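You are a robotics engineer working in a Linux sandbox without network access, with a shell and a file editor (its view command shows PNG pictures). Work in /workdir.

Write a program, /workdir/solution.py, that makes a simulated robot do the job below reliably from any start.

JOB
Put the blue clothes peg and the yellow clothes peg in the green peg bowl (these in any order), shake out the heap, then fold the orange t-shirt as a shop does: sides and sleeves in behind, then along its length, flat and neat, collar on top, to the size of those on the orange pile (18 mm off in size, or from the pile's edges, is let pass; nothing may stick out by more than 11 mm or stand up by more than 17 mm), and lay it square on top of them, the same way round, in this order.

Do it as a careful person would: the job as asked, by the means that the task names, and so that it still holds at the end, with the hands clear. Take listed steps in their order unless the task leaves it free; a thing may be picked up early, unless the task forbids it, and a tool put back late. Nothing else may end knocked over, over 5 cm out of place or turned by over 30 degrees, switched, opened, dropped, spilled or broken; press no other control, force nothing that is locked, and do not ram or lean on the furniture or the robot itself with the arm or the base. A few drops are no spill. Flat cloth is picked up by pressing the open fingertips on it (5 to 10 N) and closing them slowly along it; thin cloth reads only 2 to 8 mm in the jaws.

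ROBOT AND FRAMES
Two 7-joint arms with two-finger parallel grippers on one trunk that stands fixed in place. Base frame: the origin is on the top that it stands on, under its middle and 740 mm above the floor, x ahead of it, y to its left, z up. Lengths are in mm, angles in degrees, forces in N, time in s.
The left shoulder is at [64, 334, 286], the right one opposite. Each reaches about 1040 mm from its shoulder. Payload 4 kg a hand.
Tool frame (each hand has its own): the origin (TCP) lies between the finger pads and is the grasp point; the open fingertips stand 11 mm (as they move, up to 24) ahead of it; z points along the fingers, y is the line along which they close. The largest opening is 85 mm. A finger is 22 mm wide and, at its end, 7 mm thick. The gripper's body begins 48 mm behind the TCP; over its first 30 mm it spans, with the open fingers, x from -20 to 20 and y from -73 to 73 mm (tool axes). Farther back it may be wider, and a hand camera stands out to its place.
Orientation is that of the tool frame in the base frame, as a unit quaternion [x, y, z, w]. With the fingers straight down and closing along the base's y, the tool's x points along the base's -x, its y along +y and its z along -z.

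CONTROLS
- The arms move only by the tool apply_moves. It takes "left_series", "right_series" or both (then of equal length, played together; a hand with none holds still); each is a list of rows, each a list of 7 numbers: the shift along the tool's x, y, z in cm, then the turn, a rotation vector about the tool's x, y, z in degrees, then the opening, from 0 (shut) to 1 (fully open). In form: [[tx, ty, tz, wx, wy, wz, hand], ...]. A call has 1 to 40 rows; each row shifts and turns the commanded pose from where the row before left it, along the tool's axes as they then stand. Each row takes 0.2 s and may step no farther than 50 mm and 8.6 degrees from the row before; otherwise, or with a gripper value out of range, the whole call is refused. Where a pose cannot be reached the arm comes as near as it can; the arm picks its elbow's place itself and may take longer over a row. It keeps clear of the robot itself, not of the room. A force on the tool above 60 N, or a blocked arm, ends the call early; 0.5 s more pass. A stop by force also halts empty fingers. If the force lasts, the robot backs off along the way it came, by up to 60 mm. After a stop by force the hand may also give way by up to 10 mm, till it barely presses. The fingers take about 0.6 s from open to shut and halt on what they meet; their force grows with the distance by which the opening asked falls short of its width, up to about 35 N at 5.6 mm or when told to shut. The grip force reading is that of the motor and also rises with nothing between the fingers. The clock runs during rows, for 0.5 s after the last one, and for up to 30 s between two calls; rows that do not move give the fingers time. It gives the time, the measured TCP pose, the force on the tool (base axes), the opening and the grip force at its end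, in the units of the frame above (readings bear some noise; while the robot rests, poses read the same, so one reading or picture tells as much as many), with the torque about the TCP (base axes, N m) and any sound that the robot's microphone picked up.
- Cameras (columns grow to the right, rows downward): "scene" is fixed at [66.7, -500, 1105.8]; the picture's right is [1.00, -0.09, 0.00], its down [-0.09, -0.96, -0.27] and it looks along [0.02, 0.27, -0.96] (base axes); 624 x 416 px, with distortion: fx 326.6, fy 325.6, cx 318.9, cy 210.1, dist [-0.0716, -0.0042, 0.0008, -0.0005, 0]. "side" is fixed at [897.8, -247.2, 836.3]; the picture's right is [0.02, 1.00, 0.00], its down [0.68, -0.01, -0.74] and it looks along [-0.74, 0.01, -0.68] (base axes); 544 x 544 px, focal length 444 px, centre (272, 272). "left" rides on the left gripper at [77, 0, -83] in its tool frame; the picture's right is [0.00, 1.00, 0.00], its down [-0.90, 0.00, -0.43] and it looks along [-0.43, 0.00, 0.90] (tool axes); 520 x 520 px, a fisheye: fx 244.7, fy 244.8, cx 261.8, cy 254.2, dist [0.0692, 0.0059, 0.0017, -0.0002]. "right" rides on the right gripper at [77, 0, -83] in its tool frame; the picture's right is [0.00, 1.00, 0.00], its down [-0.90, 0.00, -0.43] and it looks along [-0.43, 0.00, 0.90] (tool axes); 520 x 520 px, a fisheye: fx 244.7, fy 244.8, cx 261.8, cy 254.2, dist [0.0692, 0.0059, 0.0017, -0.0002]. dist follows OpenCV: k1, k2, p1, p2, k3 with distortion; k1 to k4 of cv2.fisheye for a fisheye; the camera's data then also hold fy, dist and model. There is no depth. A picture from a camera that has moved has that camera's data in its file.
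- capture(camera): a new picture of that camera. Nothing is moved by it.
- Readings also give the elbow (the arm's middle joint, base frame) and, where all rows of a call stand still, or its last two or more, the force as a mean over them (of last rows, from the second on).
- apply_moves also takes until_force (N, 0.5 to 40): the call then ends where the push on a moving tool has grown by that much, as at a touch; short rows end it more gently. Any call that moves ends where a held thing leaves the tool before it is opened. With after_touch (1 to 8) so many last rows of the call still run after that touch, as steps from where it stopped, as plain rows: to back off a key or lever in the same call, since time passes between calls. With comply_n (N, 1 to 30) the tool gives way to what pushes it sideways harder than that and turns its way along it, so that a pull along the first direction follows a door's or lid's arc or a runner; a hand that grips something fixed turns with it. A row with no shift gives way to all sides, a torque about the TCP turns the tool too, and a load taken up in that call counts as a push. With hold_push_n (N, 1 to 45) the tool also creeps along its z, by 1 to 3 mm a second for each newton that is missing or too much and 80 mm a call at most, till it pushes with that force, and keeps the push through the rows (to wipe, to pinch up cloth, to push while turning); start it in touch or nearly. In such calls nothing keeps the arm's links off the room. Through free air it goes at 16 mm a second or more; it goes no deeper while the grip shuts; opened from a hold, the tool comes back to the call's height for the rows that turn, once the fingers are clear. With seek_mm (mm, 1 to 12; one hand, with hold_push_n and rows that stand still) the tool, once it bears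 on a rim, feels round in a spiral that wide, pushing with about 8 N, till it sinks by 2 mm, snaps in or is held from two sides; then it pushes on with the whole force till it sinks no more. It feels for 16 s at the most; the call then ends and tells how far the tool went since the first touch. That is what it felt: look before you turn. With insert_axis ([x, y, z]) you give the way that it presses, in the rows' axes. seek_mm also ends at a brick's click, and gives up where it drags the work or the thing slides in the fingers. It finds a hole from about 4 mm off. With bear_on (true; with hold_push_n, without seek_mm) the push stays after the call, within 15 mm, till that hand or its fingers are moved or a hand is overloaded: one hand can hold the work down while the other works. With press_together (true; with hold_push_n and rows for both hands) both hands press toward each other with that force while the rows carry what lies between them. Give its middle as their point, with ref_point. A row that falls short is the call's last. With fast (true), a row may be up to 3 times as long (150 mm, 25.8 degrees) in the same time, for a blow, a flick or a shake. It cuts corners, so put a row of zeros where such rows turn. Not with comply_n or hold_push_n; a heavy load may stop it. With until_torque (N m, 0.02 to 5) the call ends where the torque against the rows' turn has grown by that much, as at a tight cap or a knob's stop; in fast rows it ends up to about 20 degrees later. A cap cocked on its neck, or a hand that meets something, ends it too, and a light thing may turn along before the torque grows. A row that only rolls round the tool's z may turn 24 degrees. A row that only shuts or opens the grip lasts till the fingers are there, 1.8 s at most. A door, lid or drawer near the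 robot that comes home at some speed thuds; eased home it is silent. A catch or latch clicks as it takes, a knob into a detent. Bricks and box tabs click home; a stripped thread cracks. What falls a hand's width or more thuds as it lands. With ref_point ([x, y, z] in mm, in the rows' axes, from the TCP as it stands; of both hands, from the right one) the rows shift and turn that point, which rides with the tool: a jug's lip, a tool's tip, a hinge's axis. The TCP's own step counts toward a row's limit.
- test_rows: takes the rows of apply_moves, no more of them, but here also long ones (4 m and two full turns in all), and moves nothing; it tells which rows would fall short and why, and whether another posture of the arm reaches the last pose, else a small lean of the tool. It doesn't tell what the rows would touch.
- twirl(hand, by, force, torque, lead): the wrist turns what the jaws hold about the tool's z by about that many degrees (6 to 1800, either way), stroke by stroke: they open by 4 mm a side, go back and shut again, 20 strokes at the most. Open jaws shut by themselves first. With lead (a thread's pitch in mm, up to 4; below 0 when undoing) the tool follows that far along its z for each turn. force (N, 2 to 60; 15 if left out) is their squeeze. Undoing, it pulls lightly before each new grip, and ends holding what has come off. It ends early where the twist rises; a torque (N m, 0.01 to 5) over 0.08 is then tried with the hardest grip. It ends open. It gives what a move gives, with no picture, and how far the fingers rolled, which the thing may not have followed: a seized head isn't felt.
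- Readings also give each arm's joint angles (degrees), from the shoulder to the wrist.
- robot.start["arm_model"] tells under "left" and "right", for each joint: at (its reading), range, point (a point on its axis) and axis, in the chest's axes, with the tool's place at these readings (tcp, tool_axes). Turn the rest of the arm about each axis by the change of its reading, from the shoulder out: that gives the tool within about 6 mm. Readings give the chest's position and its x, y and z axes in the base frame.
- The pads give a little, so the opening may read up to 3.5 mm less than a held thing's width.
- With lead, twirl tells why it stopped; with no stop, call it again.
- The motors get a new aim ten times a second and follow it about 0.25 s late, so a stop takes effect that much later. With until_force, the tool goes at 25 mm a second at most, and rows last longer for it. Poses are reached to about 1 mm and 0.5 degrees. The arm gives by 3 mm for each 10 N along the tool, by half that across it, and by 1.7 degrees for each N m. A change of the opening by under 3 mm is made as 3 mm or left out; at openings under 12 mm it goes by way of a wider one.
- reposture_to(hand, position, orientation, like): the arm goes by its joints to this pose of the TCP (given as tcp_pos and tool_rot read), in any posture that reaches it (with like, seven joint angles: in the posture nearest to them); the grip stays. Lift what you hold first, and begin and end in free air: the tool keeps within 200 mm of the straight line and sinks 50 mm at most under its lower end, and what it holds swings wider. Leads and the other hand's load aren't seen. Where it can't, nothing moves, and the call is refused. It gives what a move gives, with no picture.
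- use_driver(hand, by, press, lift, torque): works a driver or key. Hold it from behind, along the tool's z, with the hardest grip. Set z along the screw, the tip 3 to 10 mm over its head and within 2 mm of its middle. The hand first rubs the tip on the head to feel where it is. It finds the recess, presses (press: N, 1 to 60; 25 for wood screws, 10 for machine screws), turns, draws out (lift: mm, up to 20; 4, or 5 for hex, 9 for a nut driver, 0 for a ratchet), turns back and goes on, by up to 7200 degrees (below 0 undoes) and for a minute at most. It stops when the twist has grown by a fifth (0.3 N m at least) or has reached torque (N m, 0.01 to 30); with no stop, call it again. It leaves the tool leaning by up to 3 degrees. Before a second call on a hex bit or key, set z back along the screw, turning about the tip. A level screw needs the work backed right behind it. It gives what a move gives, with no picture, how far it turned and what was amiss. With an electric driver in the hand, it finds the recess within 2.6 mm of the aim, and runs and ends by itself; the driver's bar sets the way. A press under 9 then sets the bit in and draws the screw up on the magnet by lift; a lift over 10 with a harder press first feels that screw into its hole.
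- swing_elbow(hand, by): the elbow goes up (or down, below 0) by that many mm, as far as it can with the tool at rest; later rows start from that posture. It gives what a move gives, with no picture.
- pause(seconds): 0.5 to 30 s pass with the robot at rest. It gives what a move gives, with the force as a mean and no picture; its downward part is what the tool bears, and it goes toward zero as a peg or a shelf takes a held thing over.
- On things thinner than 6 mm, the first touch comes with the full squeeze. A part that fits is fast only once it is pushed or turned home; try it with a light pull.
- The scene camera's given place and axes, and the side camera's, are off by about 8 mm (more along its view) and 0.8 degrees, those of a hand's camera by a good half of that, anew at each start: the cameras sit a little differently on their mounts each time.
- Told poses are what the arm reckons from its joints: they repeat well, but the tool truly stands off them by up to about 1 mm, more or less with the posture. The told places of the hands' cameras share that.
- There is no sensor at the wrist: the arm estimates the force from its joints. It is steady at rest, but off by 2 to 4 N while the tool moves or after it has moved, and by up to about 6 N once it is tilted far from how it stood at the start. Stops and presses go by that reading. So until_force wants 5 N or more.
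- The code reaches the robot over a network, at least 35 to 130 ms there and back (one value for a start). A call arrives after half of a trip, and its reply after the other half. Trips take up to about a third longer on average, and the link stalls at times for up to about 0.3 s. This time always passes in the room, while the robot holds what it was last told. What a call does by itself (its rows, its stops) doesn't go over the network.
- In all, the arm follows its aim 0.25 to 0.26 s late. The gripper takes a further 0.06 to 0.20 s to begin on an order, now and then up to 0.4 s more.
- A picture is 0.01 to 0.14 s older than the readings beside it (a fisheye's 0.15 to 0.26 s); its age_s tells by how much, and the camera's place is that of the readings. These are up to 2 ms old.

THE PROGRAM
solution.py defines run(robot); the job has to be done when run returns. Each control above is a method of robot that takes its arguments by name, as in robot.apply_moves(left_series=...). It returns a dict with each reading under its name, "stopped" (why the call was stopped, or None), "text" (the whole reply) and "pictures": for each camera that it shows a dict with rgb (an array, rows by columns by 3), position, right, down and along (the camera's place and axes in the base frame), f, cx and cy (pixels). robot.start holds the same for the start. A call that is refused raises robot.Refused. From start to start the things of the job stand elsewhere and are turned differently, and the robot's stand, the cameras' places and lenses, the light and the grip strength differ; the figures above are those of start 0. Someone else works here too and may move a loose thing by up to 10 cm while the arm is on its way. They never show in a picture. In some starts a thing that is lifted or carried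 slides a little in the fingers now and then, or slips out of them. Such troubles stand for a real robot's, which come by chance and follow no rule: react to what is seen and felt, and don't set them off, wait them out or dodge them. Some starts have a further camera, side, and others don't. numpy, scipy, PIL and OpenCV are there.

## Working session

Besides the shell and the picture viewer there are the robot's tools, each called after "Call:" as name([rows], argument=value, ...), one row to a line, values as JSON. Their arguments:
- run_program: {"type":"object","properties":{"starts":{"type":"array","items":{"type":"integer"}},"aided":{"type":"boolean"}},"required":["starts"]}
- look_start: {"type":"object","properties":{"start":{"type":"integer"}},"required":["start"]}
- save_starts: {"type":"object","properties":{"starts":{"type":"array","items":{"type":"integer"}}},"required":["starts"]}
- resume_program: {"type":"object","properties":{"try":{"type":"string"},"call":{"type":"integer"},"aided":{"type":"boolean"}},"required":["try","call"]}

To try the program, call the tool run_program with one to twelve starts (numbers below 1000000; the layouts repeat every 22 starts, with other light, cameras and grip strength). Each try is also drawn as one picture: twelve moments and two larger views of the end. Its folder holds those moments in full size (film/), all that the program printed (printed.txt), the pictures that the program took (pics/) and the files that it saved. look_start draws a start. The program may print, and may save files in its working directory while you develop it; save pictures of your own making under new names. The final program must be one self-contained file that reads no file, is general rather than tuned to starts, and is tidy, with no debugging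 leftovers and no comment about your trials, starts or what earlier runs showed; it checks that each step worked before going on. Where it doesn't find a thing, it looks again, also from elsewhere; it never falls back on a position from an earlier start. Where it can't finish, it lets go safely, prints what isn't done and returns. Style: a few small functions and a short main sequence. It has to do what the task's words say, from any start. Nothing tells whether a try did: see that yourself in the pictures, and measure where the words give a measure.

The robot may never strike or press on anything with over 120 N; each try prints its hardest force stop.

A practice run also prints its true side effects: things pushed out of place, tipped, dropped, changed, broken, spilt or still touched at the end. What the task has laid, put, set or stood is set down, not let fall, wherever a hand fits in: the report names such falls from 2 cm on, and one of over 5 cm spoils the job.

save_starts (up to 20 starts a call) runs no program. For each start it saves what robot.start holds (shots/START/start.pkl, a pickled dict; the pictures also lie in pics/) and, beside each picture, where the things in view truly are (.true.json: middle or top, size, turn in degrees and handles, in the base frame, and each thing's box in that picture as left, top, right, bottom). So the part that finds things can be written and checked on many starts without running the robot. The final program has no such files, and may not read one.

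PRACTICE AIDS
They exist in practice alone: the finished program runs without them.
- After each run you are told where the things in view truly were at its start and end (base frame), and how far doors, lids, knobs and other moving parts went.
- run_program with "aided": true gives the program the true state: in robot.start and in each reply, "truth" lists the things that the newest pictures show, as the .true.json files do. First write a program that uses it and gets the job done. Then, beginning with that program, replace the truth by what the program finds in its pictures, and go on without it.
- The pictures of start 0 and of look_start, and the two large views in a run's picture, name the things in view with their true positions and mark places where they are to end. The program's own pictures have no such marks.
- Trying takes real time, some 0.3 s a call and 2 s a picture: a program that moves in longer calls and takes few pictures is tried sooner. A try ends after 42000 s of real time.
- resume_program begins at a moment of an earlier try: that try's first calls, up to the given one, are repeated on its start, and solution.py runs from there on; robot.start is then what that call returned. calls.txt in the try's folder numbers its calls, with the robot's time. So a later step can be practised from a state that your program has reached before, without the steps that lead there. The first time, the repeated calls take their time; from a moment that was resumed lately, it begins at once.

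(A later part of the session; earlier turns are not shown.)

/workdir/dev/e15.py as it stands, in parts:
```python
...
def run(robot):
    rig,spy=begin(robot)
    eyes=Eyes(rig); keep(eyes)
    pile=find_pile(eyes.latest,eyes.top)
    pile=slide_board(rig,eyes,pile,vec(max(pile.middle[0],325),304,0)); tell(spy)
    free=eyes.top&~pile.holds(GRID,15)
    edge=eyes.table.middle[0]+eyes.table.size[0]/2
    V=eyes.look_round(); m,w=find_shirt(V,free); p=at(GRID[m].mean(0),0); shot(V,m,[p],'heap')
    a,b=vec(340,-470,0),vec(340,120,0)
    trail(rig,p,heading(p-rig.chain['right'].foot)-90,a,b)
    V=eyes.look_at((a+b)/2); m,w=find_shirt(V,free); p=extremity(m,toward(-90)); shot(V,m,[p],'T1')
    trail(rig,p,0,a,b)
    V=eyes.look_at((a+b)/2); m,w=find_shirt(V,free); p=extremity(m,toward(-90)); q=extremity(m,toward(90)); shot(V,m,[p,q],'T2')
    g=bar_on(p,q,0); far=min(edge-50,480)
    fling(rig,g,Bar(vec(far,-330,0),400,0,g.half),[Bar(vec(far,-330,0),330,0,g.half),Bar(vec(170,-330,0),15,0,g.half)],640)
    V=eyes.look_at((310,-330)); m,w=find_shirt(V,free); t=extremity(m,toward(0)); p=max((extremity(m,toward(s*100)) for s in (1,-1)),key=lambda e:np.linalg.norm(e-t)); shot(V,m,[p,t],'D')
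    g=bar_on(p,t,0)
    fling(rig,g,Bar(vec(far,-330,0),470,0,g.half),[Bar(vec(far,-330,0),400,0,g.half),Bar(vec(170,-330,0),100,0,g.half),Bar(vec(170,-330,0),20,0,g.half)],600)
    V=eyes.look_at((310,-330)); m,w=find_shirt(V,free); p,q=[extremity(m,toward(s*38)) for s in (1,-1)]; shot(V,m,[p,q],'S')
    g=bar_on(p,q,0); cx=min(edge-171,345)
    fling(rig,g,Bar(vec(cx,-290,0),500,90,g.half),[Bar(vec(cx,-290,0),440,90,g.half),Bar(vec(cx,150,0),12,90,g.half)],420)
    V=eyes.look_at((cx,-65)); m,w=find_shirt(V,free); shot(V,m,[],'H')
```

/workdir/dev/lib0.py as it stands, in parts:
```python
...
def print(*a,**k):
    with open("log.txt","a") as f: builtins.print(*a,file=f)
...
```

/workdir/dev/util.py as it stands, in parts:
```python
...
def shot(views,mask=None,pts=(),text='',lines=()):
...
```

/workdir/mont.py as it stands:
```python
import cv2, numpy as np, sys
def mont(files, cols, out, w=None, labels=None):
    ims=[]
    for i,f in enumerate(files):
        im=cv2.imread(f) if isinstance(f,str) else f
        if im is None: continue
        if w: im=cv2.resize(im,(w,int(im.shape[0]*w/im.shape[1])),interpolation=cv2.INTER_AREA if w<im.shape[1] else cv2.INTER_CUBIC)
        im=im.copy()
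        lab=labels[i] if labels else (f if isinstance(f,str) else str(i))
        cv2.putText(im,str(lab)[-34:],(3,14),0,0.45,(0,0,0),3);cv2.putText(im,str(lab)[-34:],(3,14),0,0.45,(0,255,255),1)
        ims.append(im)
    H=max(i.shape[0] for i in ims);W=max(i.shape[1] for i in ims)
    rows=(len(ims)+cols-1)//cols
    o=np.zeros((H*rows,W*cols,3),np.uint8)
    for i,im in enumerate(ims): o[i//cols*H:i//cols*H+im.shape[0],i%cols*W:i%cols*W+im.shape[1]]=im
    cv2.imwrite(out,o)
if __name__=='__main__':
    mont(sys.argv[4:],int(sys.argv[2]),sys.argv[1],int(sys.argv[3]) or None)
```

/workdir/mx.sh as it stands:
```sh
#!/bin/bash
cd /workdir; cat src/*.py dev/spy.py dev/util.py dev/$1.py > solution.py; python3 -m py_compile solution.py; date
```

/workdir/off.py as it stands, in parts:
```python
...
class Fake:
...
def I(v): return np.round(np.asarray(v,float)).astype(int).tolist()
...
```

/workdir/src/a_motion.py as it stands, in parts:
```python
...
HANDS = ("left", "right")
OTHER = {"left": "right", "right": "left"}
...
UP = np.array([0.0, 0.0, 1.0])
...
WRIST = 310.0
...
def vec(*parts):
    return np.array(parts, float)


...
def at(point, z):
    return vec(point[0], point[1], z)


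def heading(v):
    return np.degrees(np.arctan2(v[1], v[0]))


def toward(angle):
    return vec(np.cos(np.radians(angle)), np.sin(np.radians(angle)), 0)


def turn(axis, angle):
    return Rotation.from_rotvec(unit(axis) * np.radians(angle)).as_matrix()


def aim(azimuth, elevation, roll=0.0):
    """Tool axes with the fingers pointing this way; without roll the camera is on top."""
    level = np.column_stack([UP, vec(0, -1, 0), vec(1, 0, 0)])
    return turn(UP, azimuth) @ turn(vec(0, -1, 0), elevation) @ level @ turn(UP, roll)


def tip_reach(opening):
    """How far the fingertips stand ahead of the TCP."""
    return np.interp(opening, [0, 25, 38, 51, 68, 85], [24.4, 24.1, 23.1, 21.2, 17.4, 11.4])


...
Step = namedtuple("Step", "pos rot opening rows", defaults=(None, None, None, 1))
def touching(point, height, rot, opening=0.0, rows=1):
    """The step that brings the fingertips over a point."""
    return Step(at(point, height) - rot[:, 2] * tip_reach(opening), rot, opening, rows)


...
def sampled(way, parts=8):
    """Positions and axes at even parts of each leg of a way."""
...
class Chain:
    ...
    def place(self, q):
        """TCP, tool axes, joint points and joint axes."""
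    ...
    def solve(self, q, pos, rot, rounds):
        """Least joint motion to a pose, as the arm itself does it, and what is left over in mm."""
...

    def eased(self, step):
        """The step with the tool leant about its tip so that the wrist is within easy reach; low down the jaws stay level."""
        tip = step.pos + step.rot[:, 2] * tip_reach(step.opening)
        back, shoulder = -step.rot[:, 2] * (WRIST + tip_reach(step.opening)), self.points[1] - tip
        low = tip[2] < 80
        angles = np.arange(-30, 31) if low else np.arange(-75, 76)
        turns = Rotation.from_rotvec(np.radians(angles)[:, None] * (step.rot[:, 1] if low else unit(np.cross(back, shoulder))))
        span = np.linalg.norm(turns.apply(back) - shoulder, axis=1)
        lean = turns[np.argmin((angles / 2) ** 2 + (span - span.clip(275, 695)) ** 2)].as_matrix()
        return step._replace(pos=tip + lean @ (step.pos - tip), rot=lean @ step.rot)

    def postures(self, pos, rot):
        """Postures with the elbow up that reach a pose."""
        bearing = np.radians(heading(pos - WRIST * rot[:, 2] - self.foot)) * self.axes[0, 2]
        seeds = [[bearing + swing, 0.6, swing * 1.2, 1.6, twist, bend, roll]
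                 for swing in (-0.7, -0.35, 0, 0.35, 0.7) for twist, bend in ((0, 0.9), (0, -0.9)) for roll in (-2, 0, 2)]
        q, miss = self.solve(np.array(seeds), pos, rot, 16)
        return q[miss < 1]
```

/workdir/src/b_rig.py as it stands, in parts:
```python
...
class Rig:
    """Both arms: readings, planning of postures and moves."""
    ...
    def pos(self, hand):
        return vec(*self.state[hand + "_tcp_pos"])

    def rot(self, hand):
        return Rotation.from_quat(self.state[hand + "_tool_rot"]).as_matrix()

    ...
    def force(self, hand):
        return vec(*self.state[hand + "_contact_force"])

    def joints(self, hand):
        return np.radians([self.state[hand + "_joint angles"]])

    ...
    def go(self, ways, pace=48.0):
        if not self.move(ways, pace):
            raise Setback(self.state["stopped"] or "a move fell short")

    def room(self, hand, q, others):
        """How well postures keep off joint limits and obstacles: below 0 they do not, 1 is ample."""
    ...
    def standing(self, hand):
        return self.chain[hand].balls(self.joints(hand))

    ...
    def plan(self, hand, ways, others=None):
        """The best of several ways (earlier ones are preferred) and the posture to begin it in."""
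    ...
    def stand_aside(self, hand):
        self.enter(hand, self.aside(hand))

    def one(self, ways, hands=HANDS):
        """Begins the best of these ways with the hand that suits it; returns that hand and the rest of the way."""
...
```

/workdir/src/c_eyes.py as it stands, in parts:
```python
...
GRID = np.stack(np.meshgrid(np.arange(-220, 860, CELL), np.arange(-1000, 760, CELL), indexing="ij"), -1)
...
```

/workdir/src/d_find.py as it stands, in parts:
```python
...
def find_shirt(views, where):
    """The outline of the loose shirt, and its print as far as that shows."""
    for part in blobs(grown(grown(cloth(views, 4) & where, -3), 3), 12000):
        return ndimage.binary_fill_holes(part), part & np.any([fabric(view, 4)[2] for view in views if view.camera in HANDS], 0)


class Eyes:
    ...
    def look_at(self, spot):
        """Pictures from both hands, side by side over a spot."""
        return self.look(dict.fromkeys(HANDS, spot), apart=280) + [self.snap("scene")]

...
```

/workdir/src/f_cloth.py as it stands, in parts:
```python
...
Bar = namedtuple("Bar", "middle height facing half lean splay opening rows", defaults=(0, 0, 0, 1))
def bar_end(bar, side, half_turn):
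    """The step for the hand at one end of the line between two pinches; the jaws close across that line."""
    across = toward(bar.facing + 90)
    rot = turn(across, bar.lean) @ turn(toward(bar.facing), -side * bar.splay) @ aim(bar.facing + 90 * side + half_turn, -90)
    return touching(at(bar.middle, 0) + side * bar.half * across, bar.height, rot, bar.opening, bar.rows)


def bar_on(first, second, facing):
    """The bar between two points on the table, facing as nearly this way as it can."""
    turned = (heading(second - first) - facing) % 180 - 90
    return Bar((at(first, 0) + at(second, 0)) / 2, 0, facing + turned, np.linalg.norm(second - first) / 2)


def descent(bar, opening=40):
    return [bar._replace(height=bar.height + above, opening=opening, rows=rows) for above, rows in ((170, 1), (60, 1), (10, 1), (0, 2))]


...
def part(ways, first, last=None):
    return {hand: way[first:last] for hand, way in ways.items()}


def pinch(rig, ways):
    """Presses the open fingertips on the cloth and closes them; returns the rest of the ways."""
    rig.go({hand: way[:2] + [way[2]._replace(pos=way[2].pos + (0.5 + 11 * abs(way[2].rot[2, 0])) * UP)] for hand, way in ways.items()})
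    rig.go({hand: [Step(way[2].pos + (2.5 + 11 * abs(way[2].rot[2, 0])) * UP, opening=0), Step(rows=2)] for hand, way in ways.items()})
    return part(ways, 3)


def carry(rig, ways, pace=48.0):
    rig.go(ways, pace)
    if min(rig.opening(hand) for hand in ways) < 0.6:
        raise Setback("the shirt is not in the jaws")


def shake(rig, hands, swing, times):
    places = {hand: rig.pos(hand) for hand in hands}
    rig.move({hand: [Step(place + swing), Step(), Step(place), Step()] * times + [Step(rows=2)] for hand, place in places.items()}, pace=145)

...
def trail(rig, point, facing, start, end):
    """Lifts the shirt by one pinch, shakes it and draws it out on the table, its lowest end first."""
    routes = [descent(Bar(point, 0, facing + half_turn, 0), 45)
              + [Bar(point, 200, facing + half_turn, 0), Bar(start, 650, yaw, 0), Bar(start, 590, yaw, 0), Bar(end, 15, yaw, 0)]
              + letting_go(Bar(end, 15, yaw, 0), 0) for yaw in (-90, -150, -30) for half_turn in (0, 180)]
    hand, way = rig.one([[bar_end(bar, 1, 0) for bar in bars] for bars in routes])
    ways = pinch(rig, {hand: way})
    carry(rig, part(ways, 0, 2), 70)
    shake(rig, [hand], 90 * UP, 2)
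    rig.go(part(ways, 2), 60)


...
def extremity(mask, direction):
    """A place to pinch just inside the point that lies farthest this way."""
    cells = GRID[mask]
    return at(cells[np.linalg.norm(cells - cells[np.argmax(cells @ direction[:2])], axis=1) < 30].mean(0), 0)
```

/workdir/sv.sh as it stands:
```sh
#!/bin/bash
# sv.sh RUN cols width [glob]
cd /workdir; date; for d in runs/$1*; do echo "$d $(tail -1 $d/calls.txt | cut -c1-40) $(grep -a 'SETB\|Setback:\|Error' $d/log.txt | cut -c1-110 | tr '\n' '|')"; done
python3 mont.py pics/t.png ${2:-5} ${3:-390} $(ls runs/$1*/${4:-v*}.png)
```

Call:
run_program(starts=[0,1,2,3,4,5], aided=true)

```text
start 0: the program ran to its end; ended at 89 s after 59 calls; force stops 0; side effects: pile board was pushed out of place; picture: runs/038_start0/film.png
truly, at the start (base frame, mm): blue clothes peg middle [331.0, 47.0, 20.0], turned 81.0 degrees; green peg bowl middle [211.0, 41.0, 32.0], turned 93.0 degrees; yellow clothes peg middle [391.0, 51.0, 20.0], turned 105.0 degrees; orange t-shirt middle [16.0, -687.0, 35.0], its own corners (two of the hem, then the upper outer ends) [[95.0, -693.0, 2.0], [18.0, -711.0, 2.0], [0.0, -587.0, 1.0], [75.0, -760.0, 3.0]], the middle of its top edge [-77.0, -634.0, 2.0], 18% lying open; folded orange t-shirt middle [308.0, -146.0, 43.0], turned 94.0 degrees; folded orange t-shirt middle [302.0, -153.0, 22.0], turned 92.0 degrees; shirt board middle [298.0, -80.0, 6.0], turned 93.0 degrees
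truly, at the end (base frame, mm): blue clothes peg middle [341.0, 502.0, 20.0], turned 80.0 degrees; green peg bowl middle [221.0, 498.0, 32.0], turned 92.0 degrees; yellow clothes peg middle [401.0, 504.0, 20.0], turned 104.0 degrees; orange t-shirt middle [16.0, -687.0, 35.0], its own corners (two of the hem, then the upper outer ends) [[95.0, -693.0, 2.0], [18.0, -711.0, 2.0], [0.0, -587.0, 1.0], [75.0, -760.0, 3.0]], the middle of its top edge [-77.0, -634.0, 2.0], 18% lying open; folded orange t-shirt middle [313.0, 309.0, 43.0], turned 93.0 degrees; folded orange t-shirt middle [308.0, 302.0, 22.0], turned 91.0 degrees

start 1: the program ran to its end; ended at 90 s after 59 calls; force stops 0; side effects: pile board was pushed out of place; picture: runs/038_start1/film.png
truly, at the start (base frame, mm): blue clothes peg middle [301.0, 111.0, 20.0], turned 87.0 degrees; green peg bowl middle [183.0, 93.0, 32.0], turned 99.0 degrees; yellow clothes peg middle [361.0, 120.0, 20.0], turned 111.0 degrees; orange t-shirt middle [154.0, -597.0, 35.0], its own corners (two of the hem, then the upper outer ends) [[229.0, -625.0, 2.0], [150.0, -621.0, 2.0], [166.0, -497.0, 1.0], [191.0, -684.0, 3.0]], the middle of its top edge [79.0, -521.0, 2.0], 18% lying open; folded orange t-shirt middle [296.0, -84.0, 43.0], turned 100.0 degrees; folded orange t-shirt middle [291.0, -92.0, 22.0], turned 97.0 degrees; shirt board middle [280.0, -19.0, 6.0], turned 99.0 degrees
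truly, at the end (base frame, mm): blue clothes peg middle [362.0, 506.0, 20.0], turned 79.0 degrees; green peg bowl middle [242.0, 504.0, 32.0], turned 91.0 degrees; yellow clothes peg middle [422.0, 507.0, 20.0], turned 103.0 degrees; orange t-shirt middle [154.0, -597.0, 35.0], its own corners (two of the hem, then the upper outer ends) [[229.0, -625.0, 2.0], [150.0, -621.0, 2.0], [166.0, -497.0, 1.0], [191.0, -684.0, 3.0]], the middle of its top edge [79.0, -521.0, 2.0], 18% lying open; folded orange t-shirt middle [330.0, 313.0, 43.0], turned 92.0 degrees; folded orange t-shirt middle [325.0, 307.0, 22.0], turned 89.0 degrees

start 2: the program ran to its end; ended at 89 s after 59 calls; force stops 0; side effects: pile board was pushed out of place; picture: runs/038_start2/film.png
truly, at the start (base frame, mm): blue clothes peg middle [363.0, 19.0, 20.0], turned 83.0 degrees; green peg bowl middle [260.0, 8.0, 32.0], turned -84.0 degrees; yellow clothes peg middle [423.0, 24.0, 20.0], turned 107.0 degrees; orange t-shirt middle [141.0, -650.0, 35.0], its own corners (two of the hem, then the upper outer ends) [[221.0, -653.0, 2.0], [145.0, -674.0, 2.0], [122.0, -551.0, 1.0], [203.0, -721.0, 3.0]], the middle of its top edge [47.0, -601.0, 2.0], 18% lying open; folded orange t-shirt middle [344.0, -175.0, 43.0], turned 96.0 degrees; folded orange t-shirt middle [340.0, -182.0, 22.0], turned 93.0 degrees; shirt board middle [333.0, -109.0, 6.0], turned 95.0 degrees
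truly, at the end (base frame, mm): blue clothes peg middle [360.0, 505.0, 20.0], turned 81.0 degrees; green peg bowl middle [257.0, 496.0, 32.0], turned -85.0 degrees; yellow clothes peg middle [419.0, 509.0, 20.0], turned 105.0 degrees; orange t-shirt middle [141.0, -650.0, 35.0], its own corners (two of the hem, then the upper outer ends) [[221.0, -653.0, 2.0], [145.0, -674.0, 2.0], [122.0, -551.0, 1.0], [203.0, -721.0, 3.0]], the middle of its top edge [47.0, -601.0, 2.0], 18% lying open; folded orange t-shirt middle [336.0, 312.0, 43.0], turned 94.0 degrees; folded orange t-shirt middle [331.0, 305.0, 22.0], turned 92.0 degrees

start 3: the program ran to its end; ended at 88 s after 59 calls; force stops 0; side effects: pile board was pushed out of place; picture: runs/038_start3/film.png
truly, at the start (base frame, mm): blue clothes peg middle [390.0, 4.0, 20.0], turned 75.0 degrees; green peg bowl middle [271.0, 10.0, 32.0], turned 87.0 degrees; yellow clothes peg middle [469.0, 14.0, 20.0], turned 67.0 degrees; orange t-shirt middle [88.0, -721.0, 35.0], its own corners (two of the hem, then the upper outer ends) [[162.0, -751.0, 2.0], [83.0, -745.0, 2.0], [103.0, -621.0, 1.0], [122.0, -809.0, 3.0]], the middle of its top edge [15.0, -643.0, 2.0], 18% lying open; folded orange t-shirt middle [346.0, -186.0, 43.0], turned 88.0 degrees; shirt board middle [344.0, -119.0, 6.0], turned 87.0 degrees; folded orange t-shirt middle [340.0, -192.0, 22.0], turned 86.0 degrees
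truly, at the end (base frame, mm): blue clothes peg middle [397.0, 503.0, 20.0], turned 75.0 degrees; green peg bowl middle [277.0, 508.0, 32.0], turned 87.0 degrees; yellow clothes peg middle [475.0, 513.0, 20.0], turned 67.0 degrees; orange t-shirt middle [88.0, -721.0, 35.0], its own corners (two of the hem, then the upper outer ends) [[162.0, -751.0, 2.0], [83.0, -745.0, 2.0], [103.0, -621.0, 1.0], [122.0, -809.0, 3.0]], the middle of its top edge [15.0, -643.0, 2.0], 18% lying open; folded orange t-shirt middle [352.0, 312.0, 43.0], turned 88.0 degrees; folded orange t-shirt middle [347.0, 306.0, 22.0], turned 86.0 degrees

start 4: the program ran to its end; ended at 89 s after 59 calls; force stops 0; side effects: pile board was pushed out of place; picture: runs/038_start4/film.png
truly, at the start (base frame, mm): blue clothes peg middle [375.0, 100.0, 20.0], turned 78.0 degrees; green peg bowl middle [255.0, 100.0, 32.0], turned 90.0 degrees; yellow clothes peg middle [438.0, 124.0, 20.0], turned -43.0 degrees; orange t-shirt middle [84.0, -629.0, 35.0], its own corners (two of the hem, then the upper outer ends) [[162.0, -648.0, 2.0], [83.0, -653.0, 2.0], [85.0, -528.0, 1.0], [130.0, -711.0, 3.0]], the middle of its top edge [1.0, -562.0, 2.0], 18% lying open; folded orange t-shirt middle [340.0, -92.0, 43.0], turned 91.0 degrees; folded orange t-shirt middle [335.0, -98.0, 22.0], turned 89.0 degrees; shirt board middle [335.0, -25.0, 6.0], turned 90.0 degrees
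truly, at the end (base frame, mm): blue clothes peg middle [371.0, 505.0, 20.0], turned 79.0 degrees; green peg bowl middle [251.0, 503.0, 32.0], turned 91.0 degrees; yellow clothes peg middle [434.0, 529.0, 20.0], turned -42.0 degrees; orange t-shirt middle [84.0, -629.0, 35.0], its own corners (two of the hem, then the upper outer ends) [[162.0, -648.0, 2.0], [83.0, -653.0, 2.0], [85.0, -528.0, 1.0], [130.0, -711.0, 3.0]], the middle of its top edge [1.0, -562.0, 2.0], 18% lying open; folded orange t-shirt middle [338.0, 312.0, 43.0], turned 92.0 degrees; folded orange t-shirt middle [333.0, 306.0, 22.0], turned 89.0 degrees

start 5: the program ran to its end; ended at 87 s after 57 calls; force stops 0; side effects: pile board was pushed out of place; picture: runs/038_start5/film.png
truly, at the start (base frame, mm): blue clothes peg middle [330.0, -58.0, 20.0], turned 93.0 degrees; green peg bowl middle [218.0, -47.0, 32.0], turned 88.0 degrees; yellow clothes peg middle [398.0, -53.0, 20.0], turned 100.0 degrees; orange t-shirt middle [47.0, -755.0, 35.0], its own corners (two of the hem, then the upper outer ends) [[121.0, -786.0, 2.0], [42.0, -778.0, 2.0], [64.0, -655.0, 1.0], [81.0, -843.0, 3.0]], the middle of its top edge [-24.0, -676.0, 2.0], 18% lying open; folded orange t-shirt middle [297.0, -242.0, 43.0], turned 89.0 degrees; shirt board middle [294.0, -175.0, 6.0], turned 88.0 degrees; folded orange t-shirt middle [291.0, -248.0, 22.0], turned 87.0 degrees
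truly, at the end (base frame, mm): blue clothes peg middle [358.0, 494.0, 20.0], turned 93.0 degrees; green peg bowl middle [247.0, 506.0, 32.0], turned 87.0 degrees; yellow clothes peg middle [427.0, 498.0, 20.0], turned 99.0 degrees; orange t-shirt middle [47.0, -755.0, 35.0], its own corners (two of the hem, then the upper outer ends) [[121.0, -786.0, 2.0], [42.0, -778.0, 2.0], [64.0, -655.0, 1.0], [81.0, -843.0, 3.0]], the middle of its top edge [-24.0, -676.0, 2.0], 18% lying open; folded orange t-shirt middle [323.0, 311.0, 43.0], turned 89.0 degrees; folded orange t-shirt middle [318.0, 304.0, 22.0], turned 86.0 degrees
```

```bash
cd /workdir; ./sv.sh 038 5 390 'v0[2-6]'
```

```text
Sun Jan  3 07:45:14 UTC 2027
runs/038_start0 59 89.0 s capture <run_path>.Setback: a place is out of reach|
runs/038_start1 59 89.7 s capture <run_path>.Setback: a place is out of reach|
runs/038_start2 59 88.7 s capture <run_path>.Setback: a place is out of reach|
runs/038_start3 59 88.2 s capture <run_path>.Setback: a place is out of reach|
runs/038_start4 59 89.2 s capture <run_path>.Setback: a place is out of reach|
runs/038_start5 57 87.1 s capture <run_path>.Setback: a place is out of reach|ls: cannot access 'runs/038*/v0[2-6].png': No such file or directory
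Traceback (most recent call last):
  File "/workdir/mont.py", line 18, in <module>
    mont(sys.argv[4:],int(sys.argv[2]),sys.argv[1],int(sys.argv[3]) or None)
    ~~~~^^^^^^^^^^^^^^^^^^^^^^^^^^^^^^^^^^^^^^^^^^^^^^^^^^^^^^^^^^^^^^^^^^^^
  File "/workdir/mont.py", line 12, in mont
    H=max(i.shape[0] for i in ims);W=max(i.shape[1] for i in ims)
ValueError: max() iterable argument is empty
```

```bash
cd /workdir; cat >> off.py <<'E'
class Mock(Fake):
    """kinematics only"""
    def __init__(s,n=0):
        Fake.__init__(s,n); s.s={k:v for k,v in s.start.items() if k!='pictures'}; s.s['stopped']=None; s.rig=Rig(s); s.t=0
    def put(s,h,q):
        p,R,_,_=s.rig.chain[h].place(q); s.s=dict(s.s); s.s[h+'_tcp_pos']=p[0].tolist(); s.s[h+'_tool_rot']=Rotation.from_matrix(R[0]).as_quat().tolist(); s.s[h+'_joint angles']=np.degrees(q[0]).tolist()
    def apply_moves(s,**k):
        for h in HANDS:
            if h+'_series' in k:
                s.rig.state=s.s; p,R,q=s.rig.pos(h),s.rig.rot(h),s.rig.joints(h)
                for r in k[h+'_series']:
                    p=p+R@vec(*r[:3])*10; R=R@Rotation.from_rotvec(np.radians(r[3:6])).as_matrix(); q,_=s.rig.chain[h].solve(q,p,R,5)
                s.put(h,q); s.s[h+'_opening']=max(r[6]*85,3); n=len(k[h+'_series'])
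        s.t+=n*.2+.5; return s.s
    def reposture_to(s,hand,position,orientation,like): s.put(hand,np.radians([like])); s.t+=6; return s.s
    def pause(s,seconds): return s.s
def why(rig,hand,plan,others=None):
    ch=rig.chain[hand]
    if plan.posture is None: print('   no posture'); return
    q=plan.posture[None]; pos,rot=sampled(plan.way); out=[]
    for k in range(len(pos)):
        q,m=ch.solve(q,pos[k],rot[k],3); o=None if others is None else others[min(k,len(others)-1)]
        out.append((rig.room(hand,q,o)[0][0] if m[0]<6 else -m[0]/20,k/8,m[0],rig.room(hand,q,None)[0][0],I(np.degrees(q[0])),I(pos[k]),I(100*rot[k][:,2])))
    w=min(out); print('   %s room %.2f at leg %.2f miss %.0f alone %.2f q%s p%s z%s'%(hand,*w))
_begin=Rig.begin
VERB=[0.5]
def begin_v(self,plans):
    for h,p in plans.items():
        if p.room<VERB[0]: why(self,h,p,plans[OTHER[h]].track if len(plans)>1 else self.standing(OTHER[h]))
    return _begin(self,plans)
Rig.begin=begin_v
def mock(n=0):
    rig=Rig(Mock(n)); rig.stand_aside('right'); rig.stand_aside('left'); return rig
def attempt_(name,f,*a):
    rig=a[0]; t=rig.robot.t; c=time.time(); print(name)
    try: f(*a); print('  ok sim %.1f cpu %.1f'%(rig.robot.t-t,time.time()-c))
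    except Setback as e: print('  SETBACK',e)
E
cat > t3.py <<'E'
from off import *
rig=mock(); a,b=vec(340,-470,0),vec(340,120,0)
for p in (vec(16,-687,0),vec(141,-650,0)):
    attempt_('trail',trail,rig,p,heading(p-rig.chain['right'].foot)-90,a,b)
attempt_('trail',trail,rig,a,0,a,b)
g=bar_on(a,b,0); far=460
attempt_('D',fling,rig,g,Bar(vec(far,-330,0),400,0,g.half),[Bar(vec(far,-330,0),330,0,g.half),Bar(vec(170,-330,0),15,0,g.half)],580)
for p,t in ((vec(170,-45,0),vec(450,-430,0)),(vec(170,-615,0),vec(450,-230,0))):
    g=bar_on(p,t,0)
    attempt_('S',fling,rig,g,Bar(vec(far,-330,0),470,0,g.half),[Bar(vec(far,-330,0),400,0,g.half),Bar(vec(170,-330,0),100,0,g.half),Bar(vec(170,-330,0),20,0,g.half)],510)
g=bar_on(vec(440,-190,0),vec(440,-470,0),0); cx=330
attempt_('H',fling,rig,g,Bar(vec(cx,-290,0),500,90,g.half),[Bar(vec(cx,-290,0),440,90,g.half),Bar(vec(cx,150,0),12,90,g.half)],310)
attempt_('H',fling,rig,g,Bar(vec(cx,-290,0),500,-90,g.half),[Bar(vec(cx,-290,0),440,-90,g.half),Bar(vec(cx,150,0),12,-90,g.half)],310)
attempt_('H',fling,rig,g,Bar(vec(cx,150,0),500,90,g.half),[Bar(vec(cx,150,0),440,90,g.half),Bar(vec(cx,-280,0),12,90,g.half)],310)
E
./py t3.py
```

```text
trail
   right room -5.10 at leg 6.00 miss 102 alone -0.10 q[-29, 8, -4, 35, 1, 117, 26] p[338, -469, 614] z[9, -5, -99]
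  SETBACK a place is out of reach
trail
   right room -5.10 at leg 6.00 miss 102 alone -0.10 q[-28, 8, -1, 35, 0, 117, 27] p[338, -469, 614] z[9, -5, -99]
  SETBACK a place is out of reach
trail
   left room -1.08 at leg 4.75 miss 0 alone 2.62 q[68, 35, -4, 46, -2, 36, 0] p[333, -450, 548] z[26, -86, -44]
  SETBACK a place is out of reach
D
  ok sim 22.8 cpu 0.4
S
   right room -0.05 at leg 5.00 miss 0 alone -0.05 q[-30, 26, 3, 38, -1, 116, -58] p[460, -568, 494] z[0, 0, -100]
  ok sim 21.4 cpu 0.8
S
   right room -0.06 at leg 5.00 miss 0 alone -0.06 q[-35, 26, -10, 37, 5, 116, -62] p[460, -568, 494] z[0, 0, -100]
  ok sim 23.8 cpu 0.8
H
   right room -0.59 at leg 5.00 miss 12 alone -0.10 q[-2, 20, -15, 42, 6, 117, -9] p[470, -290, 524] z[0, 0, -100]
  SETBACK a place is out of reach
H
   right room -0.66 at leg 5.00 miss 13 alone -0.10 q[20, -19, 1, 81, 1, 117, -18] p[190, -290, 524] z[0, 0, -100]
  SETBACK a place is out of reach
H
   left room 0.08 at leg 5.00 miss 0 alone 0.08 q[58, -9, 3, 74, 1, 115, -55] p[190, 150, 524] z[0, 0, -100]
  ok sim 24.8 cpu 0.8
```

```bash
cd /workdir; python3 - <<'E'
s=open('src/a_motion.py').read()
a=s.index('    def eased(self'); b=s.index('    def postures(self')
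s=s[:a]+'''    def strain(self, tip, fingers):
        """How far the arm is from ease with the fingertips here, for each of these directions of the fingers."""
        wrist = tip - fingers * (WRIST + 20) - self.points[1]
        span, out = np.linalg.norm(wrist, axis=1), np.linalg.norm(wrist[:, :2], axis=1)
        upper, fore = np.linalg.norm(self.points[[3, 5]] - self.points[[1, 3]], axis=1)
        slope = np.arctan2(wrist[:, 2], out) - np.arccos(np.clip((span ** 2 + fore ** 2 - upper ** 2) / (2 * span * fore), -1, 1))
        forearm = np.c_[wrist[:, :2] * (np.cos(slope) / out)[:, None], np.sin(slope)]
        bend = np.degrees(np.arccos((forearm * fingers).sum(1).clip(-1, 1)))
        return (span - span.clip(275, 695)) ** 2 + np.minimum(out - 220, 0) ** 2 + (3 * np.maximum(bend - 98, 0)) ** 2

    def eased(self, step):
        """The step with the tool leant about its tip as far as the arm needs it; low down the jaws stay level."""
        tip = step.pos + step.rot[:, 2] * tip_reach(step.opening)
        leans = np.arange(-30, 31)[:, None] * step.rot[:, 1] if tip[2] < 80 else np.mgrid[-60:61:4, -60:61:4, :1].reshape(3, -1).T
        turns = Rotation.from_rotvec(np.radians(leans))
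        lean = turns[np.argmin((leans ** 2).sum(1) / 4 + self.strain(tip, turns.apply(step.rot[:, 2])))].as_matrix()
        return step._replace(pos=tip + lean @ (step.pos - tip), rot=lean @ step.rot)

'''+s[b:]
open('src/a_motion.py','w').write(s)
s=open('src/f_cloth.py').read()
a=s.index('    routes = [descent(Bar(point'); b=s.index('    ways = pinch(rig, {hand: way})')
s=s[:a]+'''    lean, ways = turn(np.cross(UP, end - start), 55), []
    for rot in [aim(yaw, -90) for yaw in (0, -60, 60)]:
        rest = [touching(start, 650, lean @ rot), touching(start, 590, lean @ rot), touching(end, 15, rot),
                touching(end, 20, rot, 36, 3), touching(end, 65, rot, 50, 2), touching(end, 200, rot, 50)]
        bars = descent(Bar(point, 0, facing, 0), 45) + [Bar(point, 200, facing, 0)]
        ways += [[bar_end(bar, 1, half_turn) for bar in bars] + rest for half_turn in (0, 180)]
    hand, way = rig.one(ways)
'''+s[b:]
open('src/f_cloth.py','w').write(s)
import re
for f in ('t3.py','dev/e15.py'):
    s=open(f).read()
    s=s.replace("470,0,g.half)","470,0,g.half,-20)").replace("400,0,g.half)","400,0,g.half,-15)").replace("330,0,g.half)","330,0,g.half,-15)")
    s=re.sub(r"\(cx,-290,0\),(500|440),90,g.half\)",r"(cx,-290,0),\1,90,g.half,40)",s)
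    s=re.sub(r"\(cx,-290,0\),(500|440),-90,g.half\)",r"(cx,-290,0),\1,-90,g.half,-40)",s)
    s=re.sub(r"\(cx,150,0\),(500|440),90,g.half\)",r"(cx,150,0),\1,90,g.half,-40)",s)
    open(f,'w').write(s)
E
./py t3.py
```

```text
trail
  ok sim 20.4 cpu 0.7
trail
  ok sim 20.2 cpu 0.8
trail
  ok sim 20.2 cpu 0.7
D
  ok sim 27.2 cpu 0.4
S
  ok sim 21.4 cpu 0.5
S
  ok sim 18.6 cpu 0.4
H
   right room 0.37 at leg 5.00 miss 0 alone 0.84 q[-7, 12, -54, 69, 47, 106, -43] p[462, -278, 520] z[34, -47, -81]
  ok sim 19.6 cpu 0.8
H
   left room -2.70 at leg 1.00 miss 54 alone -0.10 q[58, 85, 65, 2, 100, -70, -150] p[440, -459, 80] z[0, -50, -87]
   right room -1.47 at leg 1.00 miss 0 alone 3.15 q[20, 31, 0, 112, 0, 36, 70] p[440, -190, 83] z[0, 0, -100]
  SETBACK a place is out of reach
H
   left room 0.34 at leg 5.00 miss 0 alone 0.34 q[62, -12, -1, 76, 7, 112, -63] p[187, 150, 524] z[13, 0, -99]
  ok sim 25.6 cpu 0.8
```

```bash
cd /workdir; ./mx.sh e15
```

```text
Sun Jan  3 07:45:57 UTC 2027
```

Call:
run_program(starts=[0,1,2,3,4,5], aided=true)

```text
start 0: the program ran to its end; ended at 109 s after 66 calls; force stops 0; side effects: pile board was pushed out of place; picture: runs/039_start0/film.png
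truly, at the start (base frame, mm): blue clothes peg middle [331.0, 47.0, 20.0], turned 81.0 degrees; green peg bowl middle [211.0, 41.0, 32.0], turned 93.0 degrees; yellow clothes peg middle [391.0, 51.0, 20.0], turned 105.0 degrees; orange t-shirt middle [16.0, -687.0, 35.0], its own corners (two of the hem, then the upper outer ends) [[95.0, -693.0, 2.0], [18.0, -711.0, 2.0], [0.0, -587.0, 1.0], [75.0, -760.0, 3.0]], the middle of its top edge [-77.0, -634.0, 2.0], 18% lying open; folded orange t-shirt middle [308.0, -146.0, 43.0], turned 94.0 degrees; folded orange t-shirt middle [302.0, -153.0, 22.0], turned 92.0 degrees; shirt board middle [298.0, -80.0, 6.0], turned 93.0 degrees
truly, at the end (base frame, mm): blue clothes peg middle [342.0, 503.0, 20.0], turned 80.0 degrees; green peg bowl middle [223.0, 499.0, 32.0], turned 92.0 degrees; yellow clothes peg middle [402.0, 505.0, 20.0], turned 104.0 degrees; orange t-shirt middle [16.0, -686.0, 26.0], its own corners (two of the hem, then the upper outer ends) [[99.0, -692.0, 2.0], [21.0, -705.0, 1.0], [4.0, -588.0, 1.0], [75.0, -760.0, 3.0]], the middle of its top edge [-79.0, -634.0, 2.0], 18% lying open; folded orange t-shirt middle [314.0, 310.0, 43.0], turned 93.0 degrees; light switch rocker middle [-286.0, -750.0, 453.0], turned to 7.0 degrees (shut -7.0, open 7.0); folded orange t-shirt middle [309.0, 303.0, 22.0], turned 90.0 degrees; shirt board middle [306.0, 377.0, 6.0], turned 92.0 degrees
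truly, parts that move: light switch rocker turns from -7 (shut) to 7 (open) degrees: 7 at the start, 7 to 7 on the way, 7 at the end

start 1: the program ran to its end; ended at 99 s after 64 calls; force stops 0; side effects: pile board was pushed out of place; picture: runs/039_start1/film.png
truly, at the start (base frame, mm): blue clothes peg middle [301.0, 111.0, 20.0], turned 87.0 degrees; green peg bowl middle [183.0, 93.0, 32.0], turned 99.0 degrees; yellow clothes peg middle [361.0, 120.0, 20.0], turned 111.0 degrees; orange t-shirt middle [154.0, -597.0, 35.0], its own corners (two of the hem, then the upper outer ends) [[229.0, -625.0, 2.0], [150.0, -621.0, 2.0], [166.0, -497.0, 1.0], [191.0, -684.0, 3.0]], the middle of its top edge [79.0, -521.0, 2.0], 18% lying open; folded orange t-shirt middle [296.0, -84.0, 43.0], turned 100.0 degrees; folded orange t-shirt middle [291.0, -92.0, 22.0], turned 97.0 degrees; shirt board middle [280.0, -19.0, 6.0], turned 99.0 degrees
truly, at the end (base frame, mm): blue clothes peg middle [361.0, 506.0, 20.0], turned 79.0 degrees; green peg bowl middle [241.0, 503.0, 32.0], turned 91.0 degrees; yellow clothes peg middle [421.0, 508.0, 20.0], turned 103.0 degrees; orange t-shirt middle [151.0, -598.0, 23.0], its own corners (two of the hem, then the upper outer ends) [[231.0, -625.0, 2.0], [151.0, -616.0, 1.0], [169.0, -500.0, 1.0], [190.0, -684.0, 3.0]], the middle of its top edge [70.0, -520.0, 2.0], 19% lying open; folded orange t-shirt middle [331.0, 313.0, 43.0], turned 93.0 degrees; folded orange t-shirt middle [326.0, 307.0, 22.0], turned 90.0 degrees; shirt board middle [324.0, 381.0, 6.0], turned 91.0 degrees

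start 2: the program ran to its end; ended at 101 s after 63 calls; force stops 1, the hardest at 61 N; side effects: pile board was pushed out of place; class tee is still touched; picture: runs/039_start2/film.png
truly, at the start (base frame, mm): blue clothes peg middle [363.0, 19.0, 20.0], turned 83.0 degrees; green peg bowl middle [260.0, 8.0, 32.0], turned -84.0 degrees; yellow clothes peg middle [423.0, 24.0, 20.0], turned 107.0 degrees; orange t-shirt middle [141.0, -650.0, 35.0], its own corners (two of the hem, then the upper outer ends) [[221.0, -653.0, 2.0], [145.0, -674.0, 2.0], [122.0, -551.0, 1.0], [203.0, -721.0, 3.0]], the middle of its top edge [47.0, -601.0, 2.0], 18% lying open; folded orange t-shirt middle [344.0, -175.0, 43.0], turned 96.0 degrees; folded orange t-shirt middle [340.0, -182.0, 22.0], turned 93.0 degrees; shirt board middle [333.0, -109.0, 6.0], turned 95.0 degrees
truly, at the end (base frame, mm): blue clothes peg middle [362.0, 504.0, 20.0], turned 81.0 degrees; green peg bowl middle [259.0, 496.0, 32.0], turned -86.0 degrees; yellow clothes peg middle [422.0, 508.0, 20.0], turned 105.0 degrees; orange t-shirt middle [146.0, -651.0, 16.0], its own corners (two of the hem, then the upper outer ends) [[224.0, -653.0, 2.0], [146.0, -673.0, 1.0], [126.0, -552.0, 1.0], [203.0, -721.0, 3.0]], the middle of its top edge [46.0, -601.0, 2.0], 18% lying open; folded orange t-shirt middle [337.0, 311.0, 43.0], turned 94.0 degrees; folded orange t-shirt middle [332.0, 304.0, 22.0], turned 91.0 degrees; shirt board middle [328.0, 379.0, 6.0], turned 93.0 degrees

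start 3: the program ran to its end; ended at 106 s after 65 calls; force stops 0; side effects: pile board was pushed out of place; class tee is still touched; picture: runs/039_start3/film.png
truly, at the start (base frame, mm): blue clothes peg middle [390.0, 4.0, 20.0], turned 75.0 degrees; green peg bowl middle [271.0, 10.0, 32.0], turned 87.0 degrees; yellow clothes peg middle [469.0, 14.0, 20.0], turned 67.0 degrees; orange t-shirt middle [88.0, -721.0, 35.0], its own corners (two of the hem, then the upper outer ends) [[162.0, -751.0, 2.0], [83.0, -745.0, 2.0], [103.0, -621.0, 1.0], [122.0, -809.0, 3.0]], the middle of its top edge [15.0, -643.0, 2.0], 18% lying open; folded orange t-shirt middle [346.0, -186.0, 43.0], turned 88.0 degrees; shirt board middle [344.0, -119.0, 6.0], turned 87.0 degrees; folded orange t-shirt middle [340.0, -192.0, 22.0], turned 86.0 degrees
truly, at the end (base frame, mm): blue clothes peg middle [391.0, 502.0, 20.0], turned 76.0 degrees; green peg bowl middle [271.0, 506.0, 32.0], turned 88.0 degrees; yellow clothes peg middle [469.0, 513.0, 20.0], turned 68.0 degrees; orange t-shirt middle [370.0, -466.0, 492.0], its own corners (two of the hem, then the upper outer ends) [[339.0, -439.0, 384.0], [388.0, -437.0, 495.0], [351.0, -502.0, 358.0], [406.0, -379.0, 355.0]], the middle of its top edge [406.0, -525.0, 393.0], 13% lying open; folded orange t-shirt middle [350.0, 311.0, 43.0], turned 89.0 degrees; folded orange t-shirt middle [344.0, 305.0, 22.0], turned 87.0 degrees; shirt board middle [346.0, 379.0, 6.0], turned 88.0 degrees
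truly, parts that move: light switch rocker turns from -7 (shut) to 7 (open) degrees: 7 at the start, 7 to 7 on the way, 7 at the end

start 4: the program ran to its end; ended at 102 s after 65 calls; force stops 0; side effects: pile board was pushed out of place; picture: runs/039_start4/film.png
truly, at the start (base frame, mm): blue clothes peg middle [375.0, 100.0, 20.0], turned 78.0 degrees; green peg bowl middle [255.0, 100.0, 32.0], turned 90.0 degrees; yellow clothes peg middle [438.0, 124.0, 20.0], turned -43.0 degrees; orange t-shirt middle [84.0, -629.0, 35.0], its own corners (two of the hem, then the upper outer ends) [[162.0, -648.0, 2.0], [83.0, -653.0, 2.0], [85.0, -528.0, 1.0], [130.0, -711.0, 3.0]], the middle of its top edge [1.0, -562.0, 2.0], 18% lying open; folded orange t-shirt middle [340.0, -92.0, 43.0], turned 91.0 degrees; folded orange t-shirt middle [335.0, -98.0, 22.0], turned 89.0 degrees; shirt board middle [335.0, -25.0, 6.0], turned 90.0 degrees
truly, at the end (base frame, mm): blue clothes peg middle [369.0, 505.0, 20.0], turned 79.0 degrees; green peg bowl middle [249.0, 503.0, 32.0], turned 91.0 degrees; yellow clothes peg middle [432.0, 530.0, 20.0], turned -42.0 degrees; orange t-shirt middle [85.0, -629.0, 24.0], its own corners (two of the hem, then the upper outer ends) [[164.0, -648.0, 2.0], [84.0, -650.0, 2.0], [87.0, -528.0, 1.0], [130.0, -711.0, 3.0]], the middle of its top edge [-1.0, -560.0, 2.0], 18% lying open; folded orange t-shirt middle [337.0, 312.0, 43.0], turned 92.0 degrees; folded orange t-shirt middle [332.0, 306.0, 22.0], turned 89.0 degrees; shirt board middle [331.0, 380.0, 6.0], turned 91.0 degrees

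start 5: the program ran to its end; ended at 102 s after 63 calls; force stops 0; side effects: pile board was pushed out of place; picture: runs/039_start5/film.png
truly, at the start (base frame, mm): blue clothes peg middle [330.0, -58.0, 20.0], turned 93.0 degrees; green peg bowl middle [218.0, -47.0, 32.0], turned 88.0 degrees; yellow clothes peg middle [398.0, -53.0, 20.0], turned 100.0 degrees; orange t-shirt middle [47.0, -755.0, 35.0], its own corners (two of the hem, then the upper outer ends) [[121.0, -786.0, 2.0], [42.0, -778.0, 2.0], [64.0, -655.0, 1.0], [81.0, -843.0, 3.0]], the middle of its top edge [-24.0, -676.0, 2.0], 18% lying open; folded orange t-shirt middle [297.0, -242.0, 43.0], turned 89.0 degrees; shirt board middle [294.0, -175.0, 6.0], turned 88.0 degrees; folded orange t-shirt middle [291.0, -248.0, 22.0], turned 87.0 degrees
truly, at the end (base frame, mm): blue clothes peg middle [356.0, 495.0, 20.0], turned 93.0 degrees; green peg bowl middle [245.0, 506.0, 32.0], turned 88.0 degrees; yellow clothes peg middle [425.0, 499.0, 20.0], turned 100.0 degrees; orange t-shirt middle [48.0, -755.0, 24.0], its own corners (two of the hem, then the upper outer ends) [[123.0, -786.0, 2.0], [44.0, -774.0, 1.0], [65.0, -655.0, 1.0], [81.0, -843.0, 3.0]], the middle of its top edge [-29.0, -674.0, 2.0], 18% lying open; folded orange t-shirt middle [322.0, 311.0, 43.0], turned 89.0 degrees; folded orange t-shirt middle [317.0, 305.0, 22.0], turned 86.0 degrees; shirt board middle [320.0, 379.0, 6.0], turned 88.0 degrees
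```

```bash
cd /workdir; ./sv.sh 039 5 390 'v0[2-6]'
```

```text
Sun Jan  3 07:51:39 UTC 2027
runs/039_start0 66 109.2 s apply_moves <run_path>.Setback: stopped in row 4 (right hand): the held thing left the tool; the commanded pose is now the|
runs/039_start1 64 99.2 s apply_moves <run_path>.Setback: stopped in row 2 (right hand): the held thing left the tool; the commanded pose is now the|
runs/039_start2 63 100.6 s apply_moves <run_path>.Setback: stopped in row 3 (right hand): the force on the tool passed its limit at 61 N (the reading|
runs/039_start3 65 105.6 s apply_moves <run_path>.Setback: a move fell short|
runs/039_start4 65 102.0 s apply_moves <run_path>.Setback: stopped in row 2 (right hand): the held thing left the tool; the commanded pose is now the|
runs/039_start5 63 102.2 s apply_moves <run_path>.Setback: stopped in row 4 (right hand): the held thing left the tool; the commanded pose is now the|ls: cannot access 'runs/039*/v0[2-6].png': No such file or directory
Traceback (most recent call last):
  File "/workdir/mont.py", line 18, in <module>
    mont(sys.argv[4:],int(sys.argv[2]),sys.argv[1],int(sys.argv[3]) or None)
    ~~~~^^^^^^^^^^^^^^^^^^^^^^^^^^^^^^^^^^^^^^^^^^^^^^^^^^^^^^^^^^^^^^^^^^^^
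  File "/workdir/mont.py", line 12, in mont
    H=max(i.shape[0] for i in ims);W=max(i.shape[1] for i in ims)
ValueError: max() iterable argument is empty
```

```bash
cd /workdir; for n in 0 1 2 3 4; do echo == $n; grep -a "^[0-9]" runs/039_start$n/log.txt | tail -4 | sed 's/stopped in row \([0-9]*\)[^R]*R/stop\1 R/' | cut -c1-150; done; tail -2 runs/039_start3/texts.txt | cut -c1-700; tail -1 runs/039_start1/texts.txt | cut -c1-700
```

```text
== 0
63 [104|85] apply   R[6,-689,192] o45.2 F[-1,0,0] q[-62,19,48,113,-17,55,19]
64 [106|135] apply   R[1,-691,33] o48.0 F[-6,1,27] q[-78,37,30,123,-39,29,39]
65 [108|178] apply   R[9,-692,33] o33.2 F[1,0,41] q[-78,37,29,123,-40,29,39]
66 [109|193] apply  stop4 R[24,-675,224] o0.0 F[1,-2,-1] q[-53,11,50,114,-9,56,12]
== 1
61 [94|80] apply   R[152,-598,193] o45.1 F[0,3,0] q[-26,7,50,125,-7,51,10]
62 [96|122] apply   R[157,-600,33] o51.1 F[3,5,32] q[-56,31,21,137,-44,17,46]
63 [98|165] apply   R[153,-598,20] o65.3 F[4,2,19] q[-59,34,17,138,-47,13,49]
64 [99|180] apply  stop2 R[151,-597,114] o0.0 F[0,2,-3] q[-35,19,46,134,-24,35,28]
== 2
60 [93|79] apply   L[370,412,401] o85.2 F[0,0,0] q[0,0,16,89,0,91,1]
61 [97|82] apply   R[142,-647,192] o45.3 F[0,-2,2] q[-32,15,54,119,-15,53,18]
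62 [99|111] apply   R[140,-649,35] o49.3 F[0,0,36] q[-55,35,30,130,-44,26,45]
63 [101|158] apply  stop3 R[144,-649,38] o18.3 F[2,0,18] q[-56,34,29,129,-44,27,45]
== 3
62 [97|82] apply   R[85,-722,192] o45.1 F[1,0,0] q[-48,24,53,108,-23,59,25]
63 [100|125] apply   R[81,-724,36] o48.3 F[-6,5,32] q[-61,41,38,118,-43,36,42]
64 [102|177] apply   R[91,-723,35] o22.7 F[5,5,55] q[-62,40,36,118,-44,35,42]
65 [106|209] apply   R[343,-453,637] o5.1 F[0,1,-4] q[-3,-13,-24,82,53,99,-24]
== 4
62 [97|80] apply   R[81,-627,192] o45.1 F[0,0,1] q[-47,9,44,123,-8,51,10]
63 [99|122] apply   R[82,-629,33] o51.8 F[3,2,30] q[-72,32,21,135,-40,18,42]
64 [101|161] apply   R[78,-627,18] o79.7 F[2,-4,11] q[-74,34,17,136,-42,14,44]
65 [102|177] apply  stop2 R[80,-627,141] o0.0 F[-1,1,0] q[-51,16,43,129,-17,41,20]
64 apply_moves ["right joints allow a turn about the tool's z of: [240.0, -240.0]"]
65 apply_moves ["right joints allow a turn about the tool's z of: [250.0, -200.0]"]
64 apply_moves ["right joints allow a turn about the tool's z of: [270.0, -270.0]", 'stopped in row 2 (right hand): the held thing left the tool; the commanded pose is now the measured one']
```

```bash
cd /workdir; python3 - <<'E'
s=open('src/f_cloth.py').read()
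a=s.index('def pinch('); b=s.index('def carry(')
s=s[:a]+'''def pinch(rig, ways):
    """Presses the open fingertips on the cloth and closes them; returns the rest of the ways."""
    rig.go(part(ways, 0, 1))
    free = {hand: rig.force(hand)[2] for hand in ways}
    rig.go(part(ways, 1, 2))
    for _ in range(3):
        room = {hand: rig.pos(hand)[2] - way[2].pos[2] - 11 * abs(way[2].rot[2, 0]) for hand, way in ways.items()}
        sink = {hand: min(room[hand] - 0.5, 5, (7 - rig.force(hand)[2] + free[hand]) * 0.6) for hand in ways}
        if max(np.abs(list(sink.values()))) < 2:
            break
        rig.go({hand: [Step(rig.pos(hand) - sink[hand] * UP)] for hand in ways})
    rig.go({hand: [Step(rig.pos(hand) + 2 * UP, opening=0), Step(rows=2)] for hand in ways})
    return part(ways, 3)


'''+s[b:]
s=s.replace("((170, 1), (60, 1), (10, 1), (0, 2))","((170, 1), (70, 1), (9, 2), (0, 2))")
open('src/f_cloth.py','w').write(s)
s=open('dev/e15.py').read()
s=s.replace("p=at(GRID[m].mean(0),0); shot(V,m,[p],'heap')","c=at(GRID[m].mean(0),0); k=int(c[0])%3; P=[extremity(m,toward(a)) for a in range(0,360,15)]; P=[p for p in P if np.linalg.norm(p-rig.chain['right'].foot)>240 and p[0]>-100]; p=max(P,key=lambda p:np.linalg.norm(p-c)+.15*(p-c)@toward(120*k)); shot(V,m,[p],'heap')")
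s=s.replace("heading(p-rig.chain['right'].foot)-90","heading(p-c)-90")
s=s.replace('''    V=eyes.look_at((a+b)/2); m,w=find_shirt(V,free); p=extremity(m,toward(-90)); shot(V,m,[p],'T1')
    trail(rig,p,0,a,b)
    V=eyes.look_at((a+b)/2); m,w=find_shirt(V,free); p=extremity(m,toward(-90)); q=extremity(m,toward(90)); shot(V,m,[p,q],'T2')
''','''    for k in range(3):
        V=eyes.look_at((a+b)/2); m,w=find_shirt(V,free); p=extremity(m,toward(-90)); q=extremity(m,toward(90)); L=np.linalg.norm(p-q); shot(V,m,[p,q],'T %.0f'%L)
        if L>440: break
        trail(rig,p,0,a,b)
''')
open('dev/e15.py','w').write(s)
E
./mx.sh e15
```

```text
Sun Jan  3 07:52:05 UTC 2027
```

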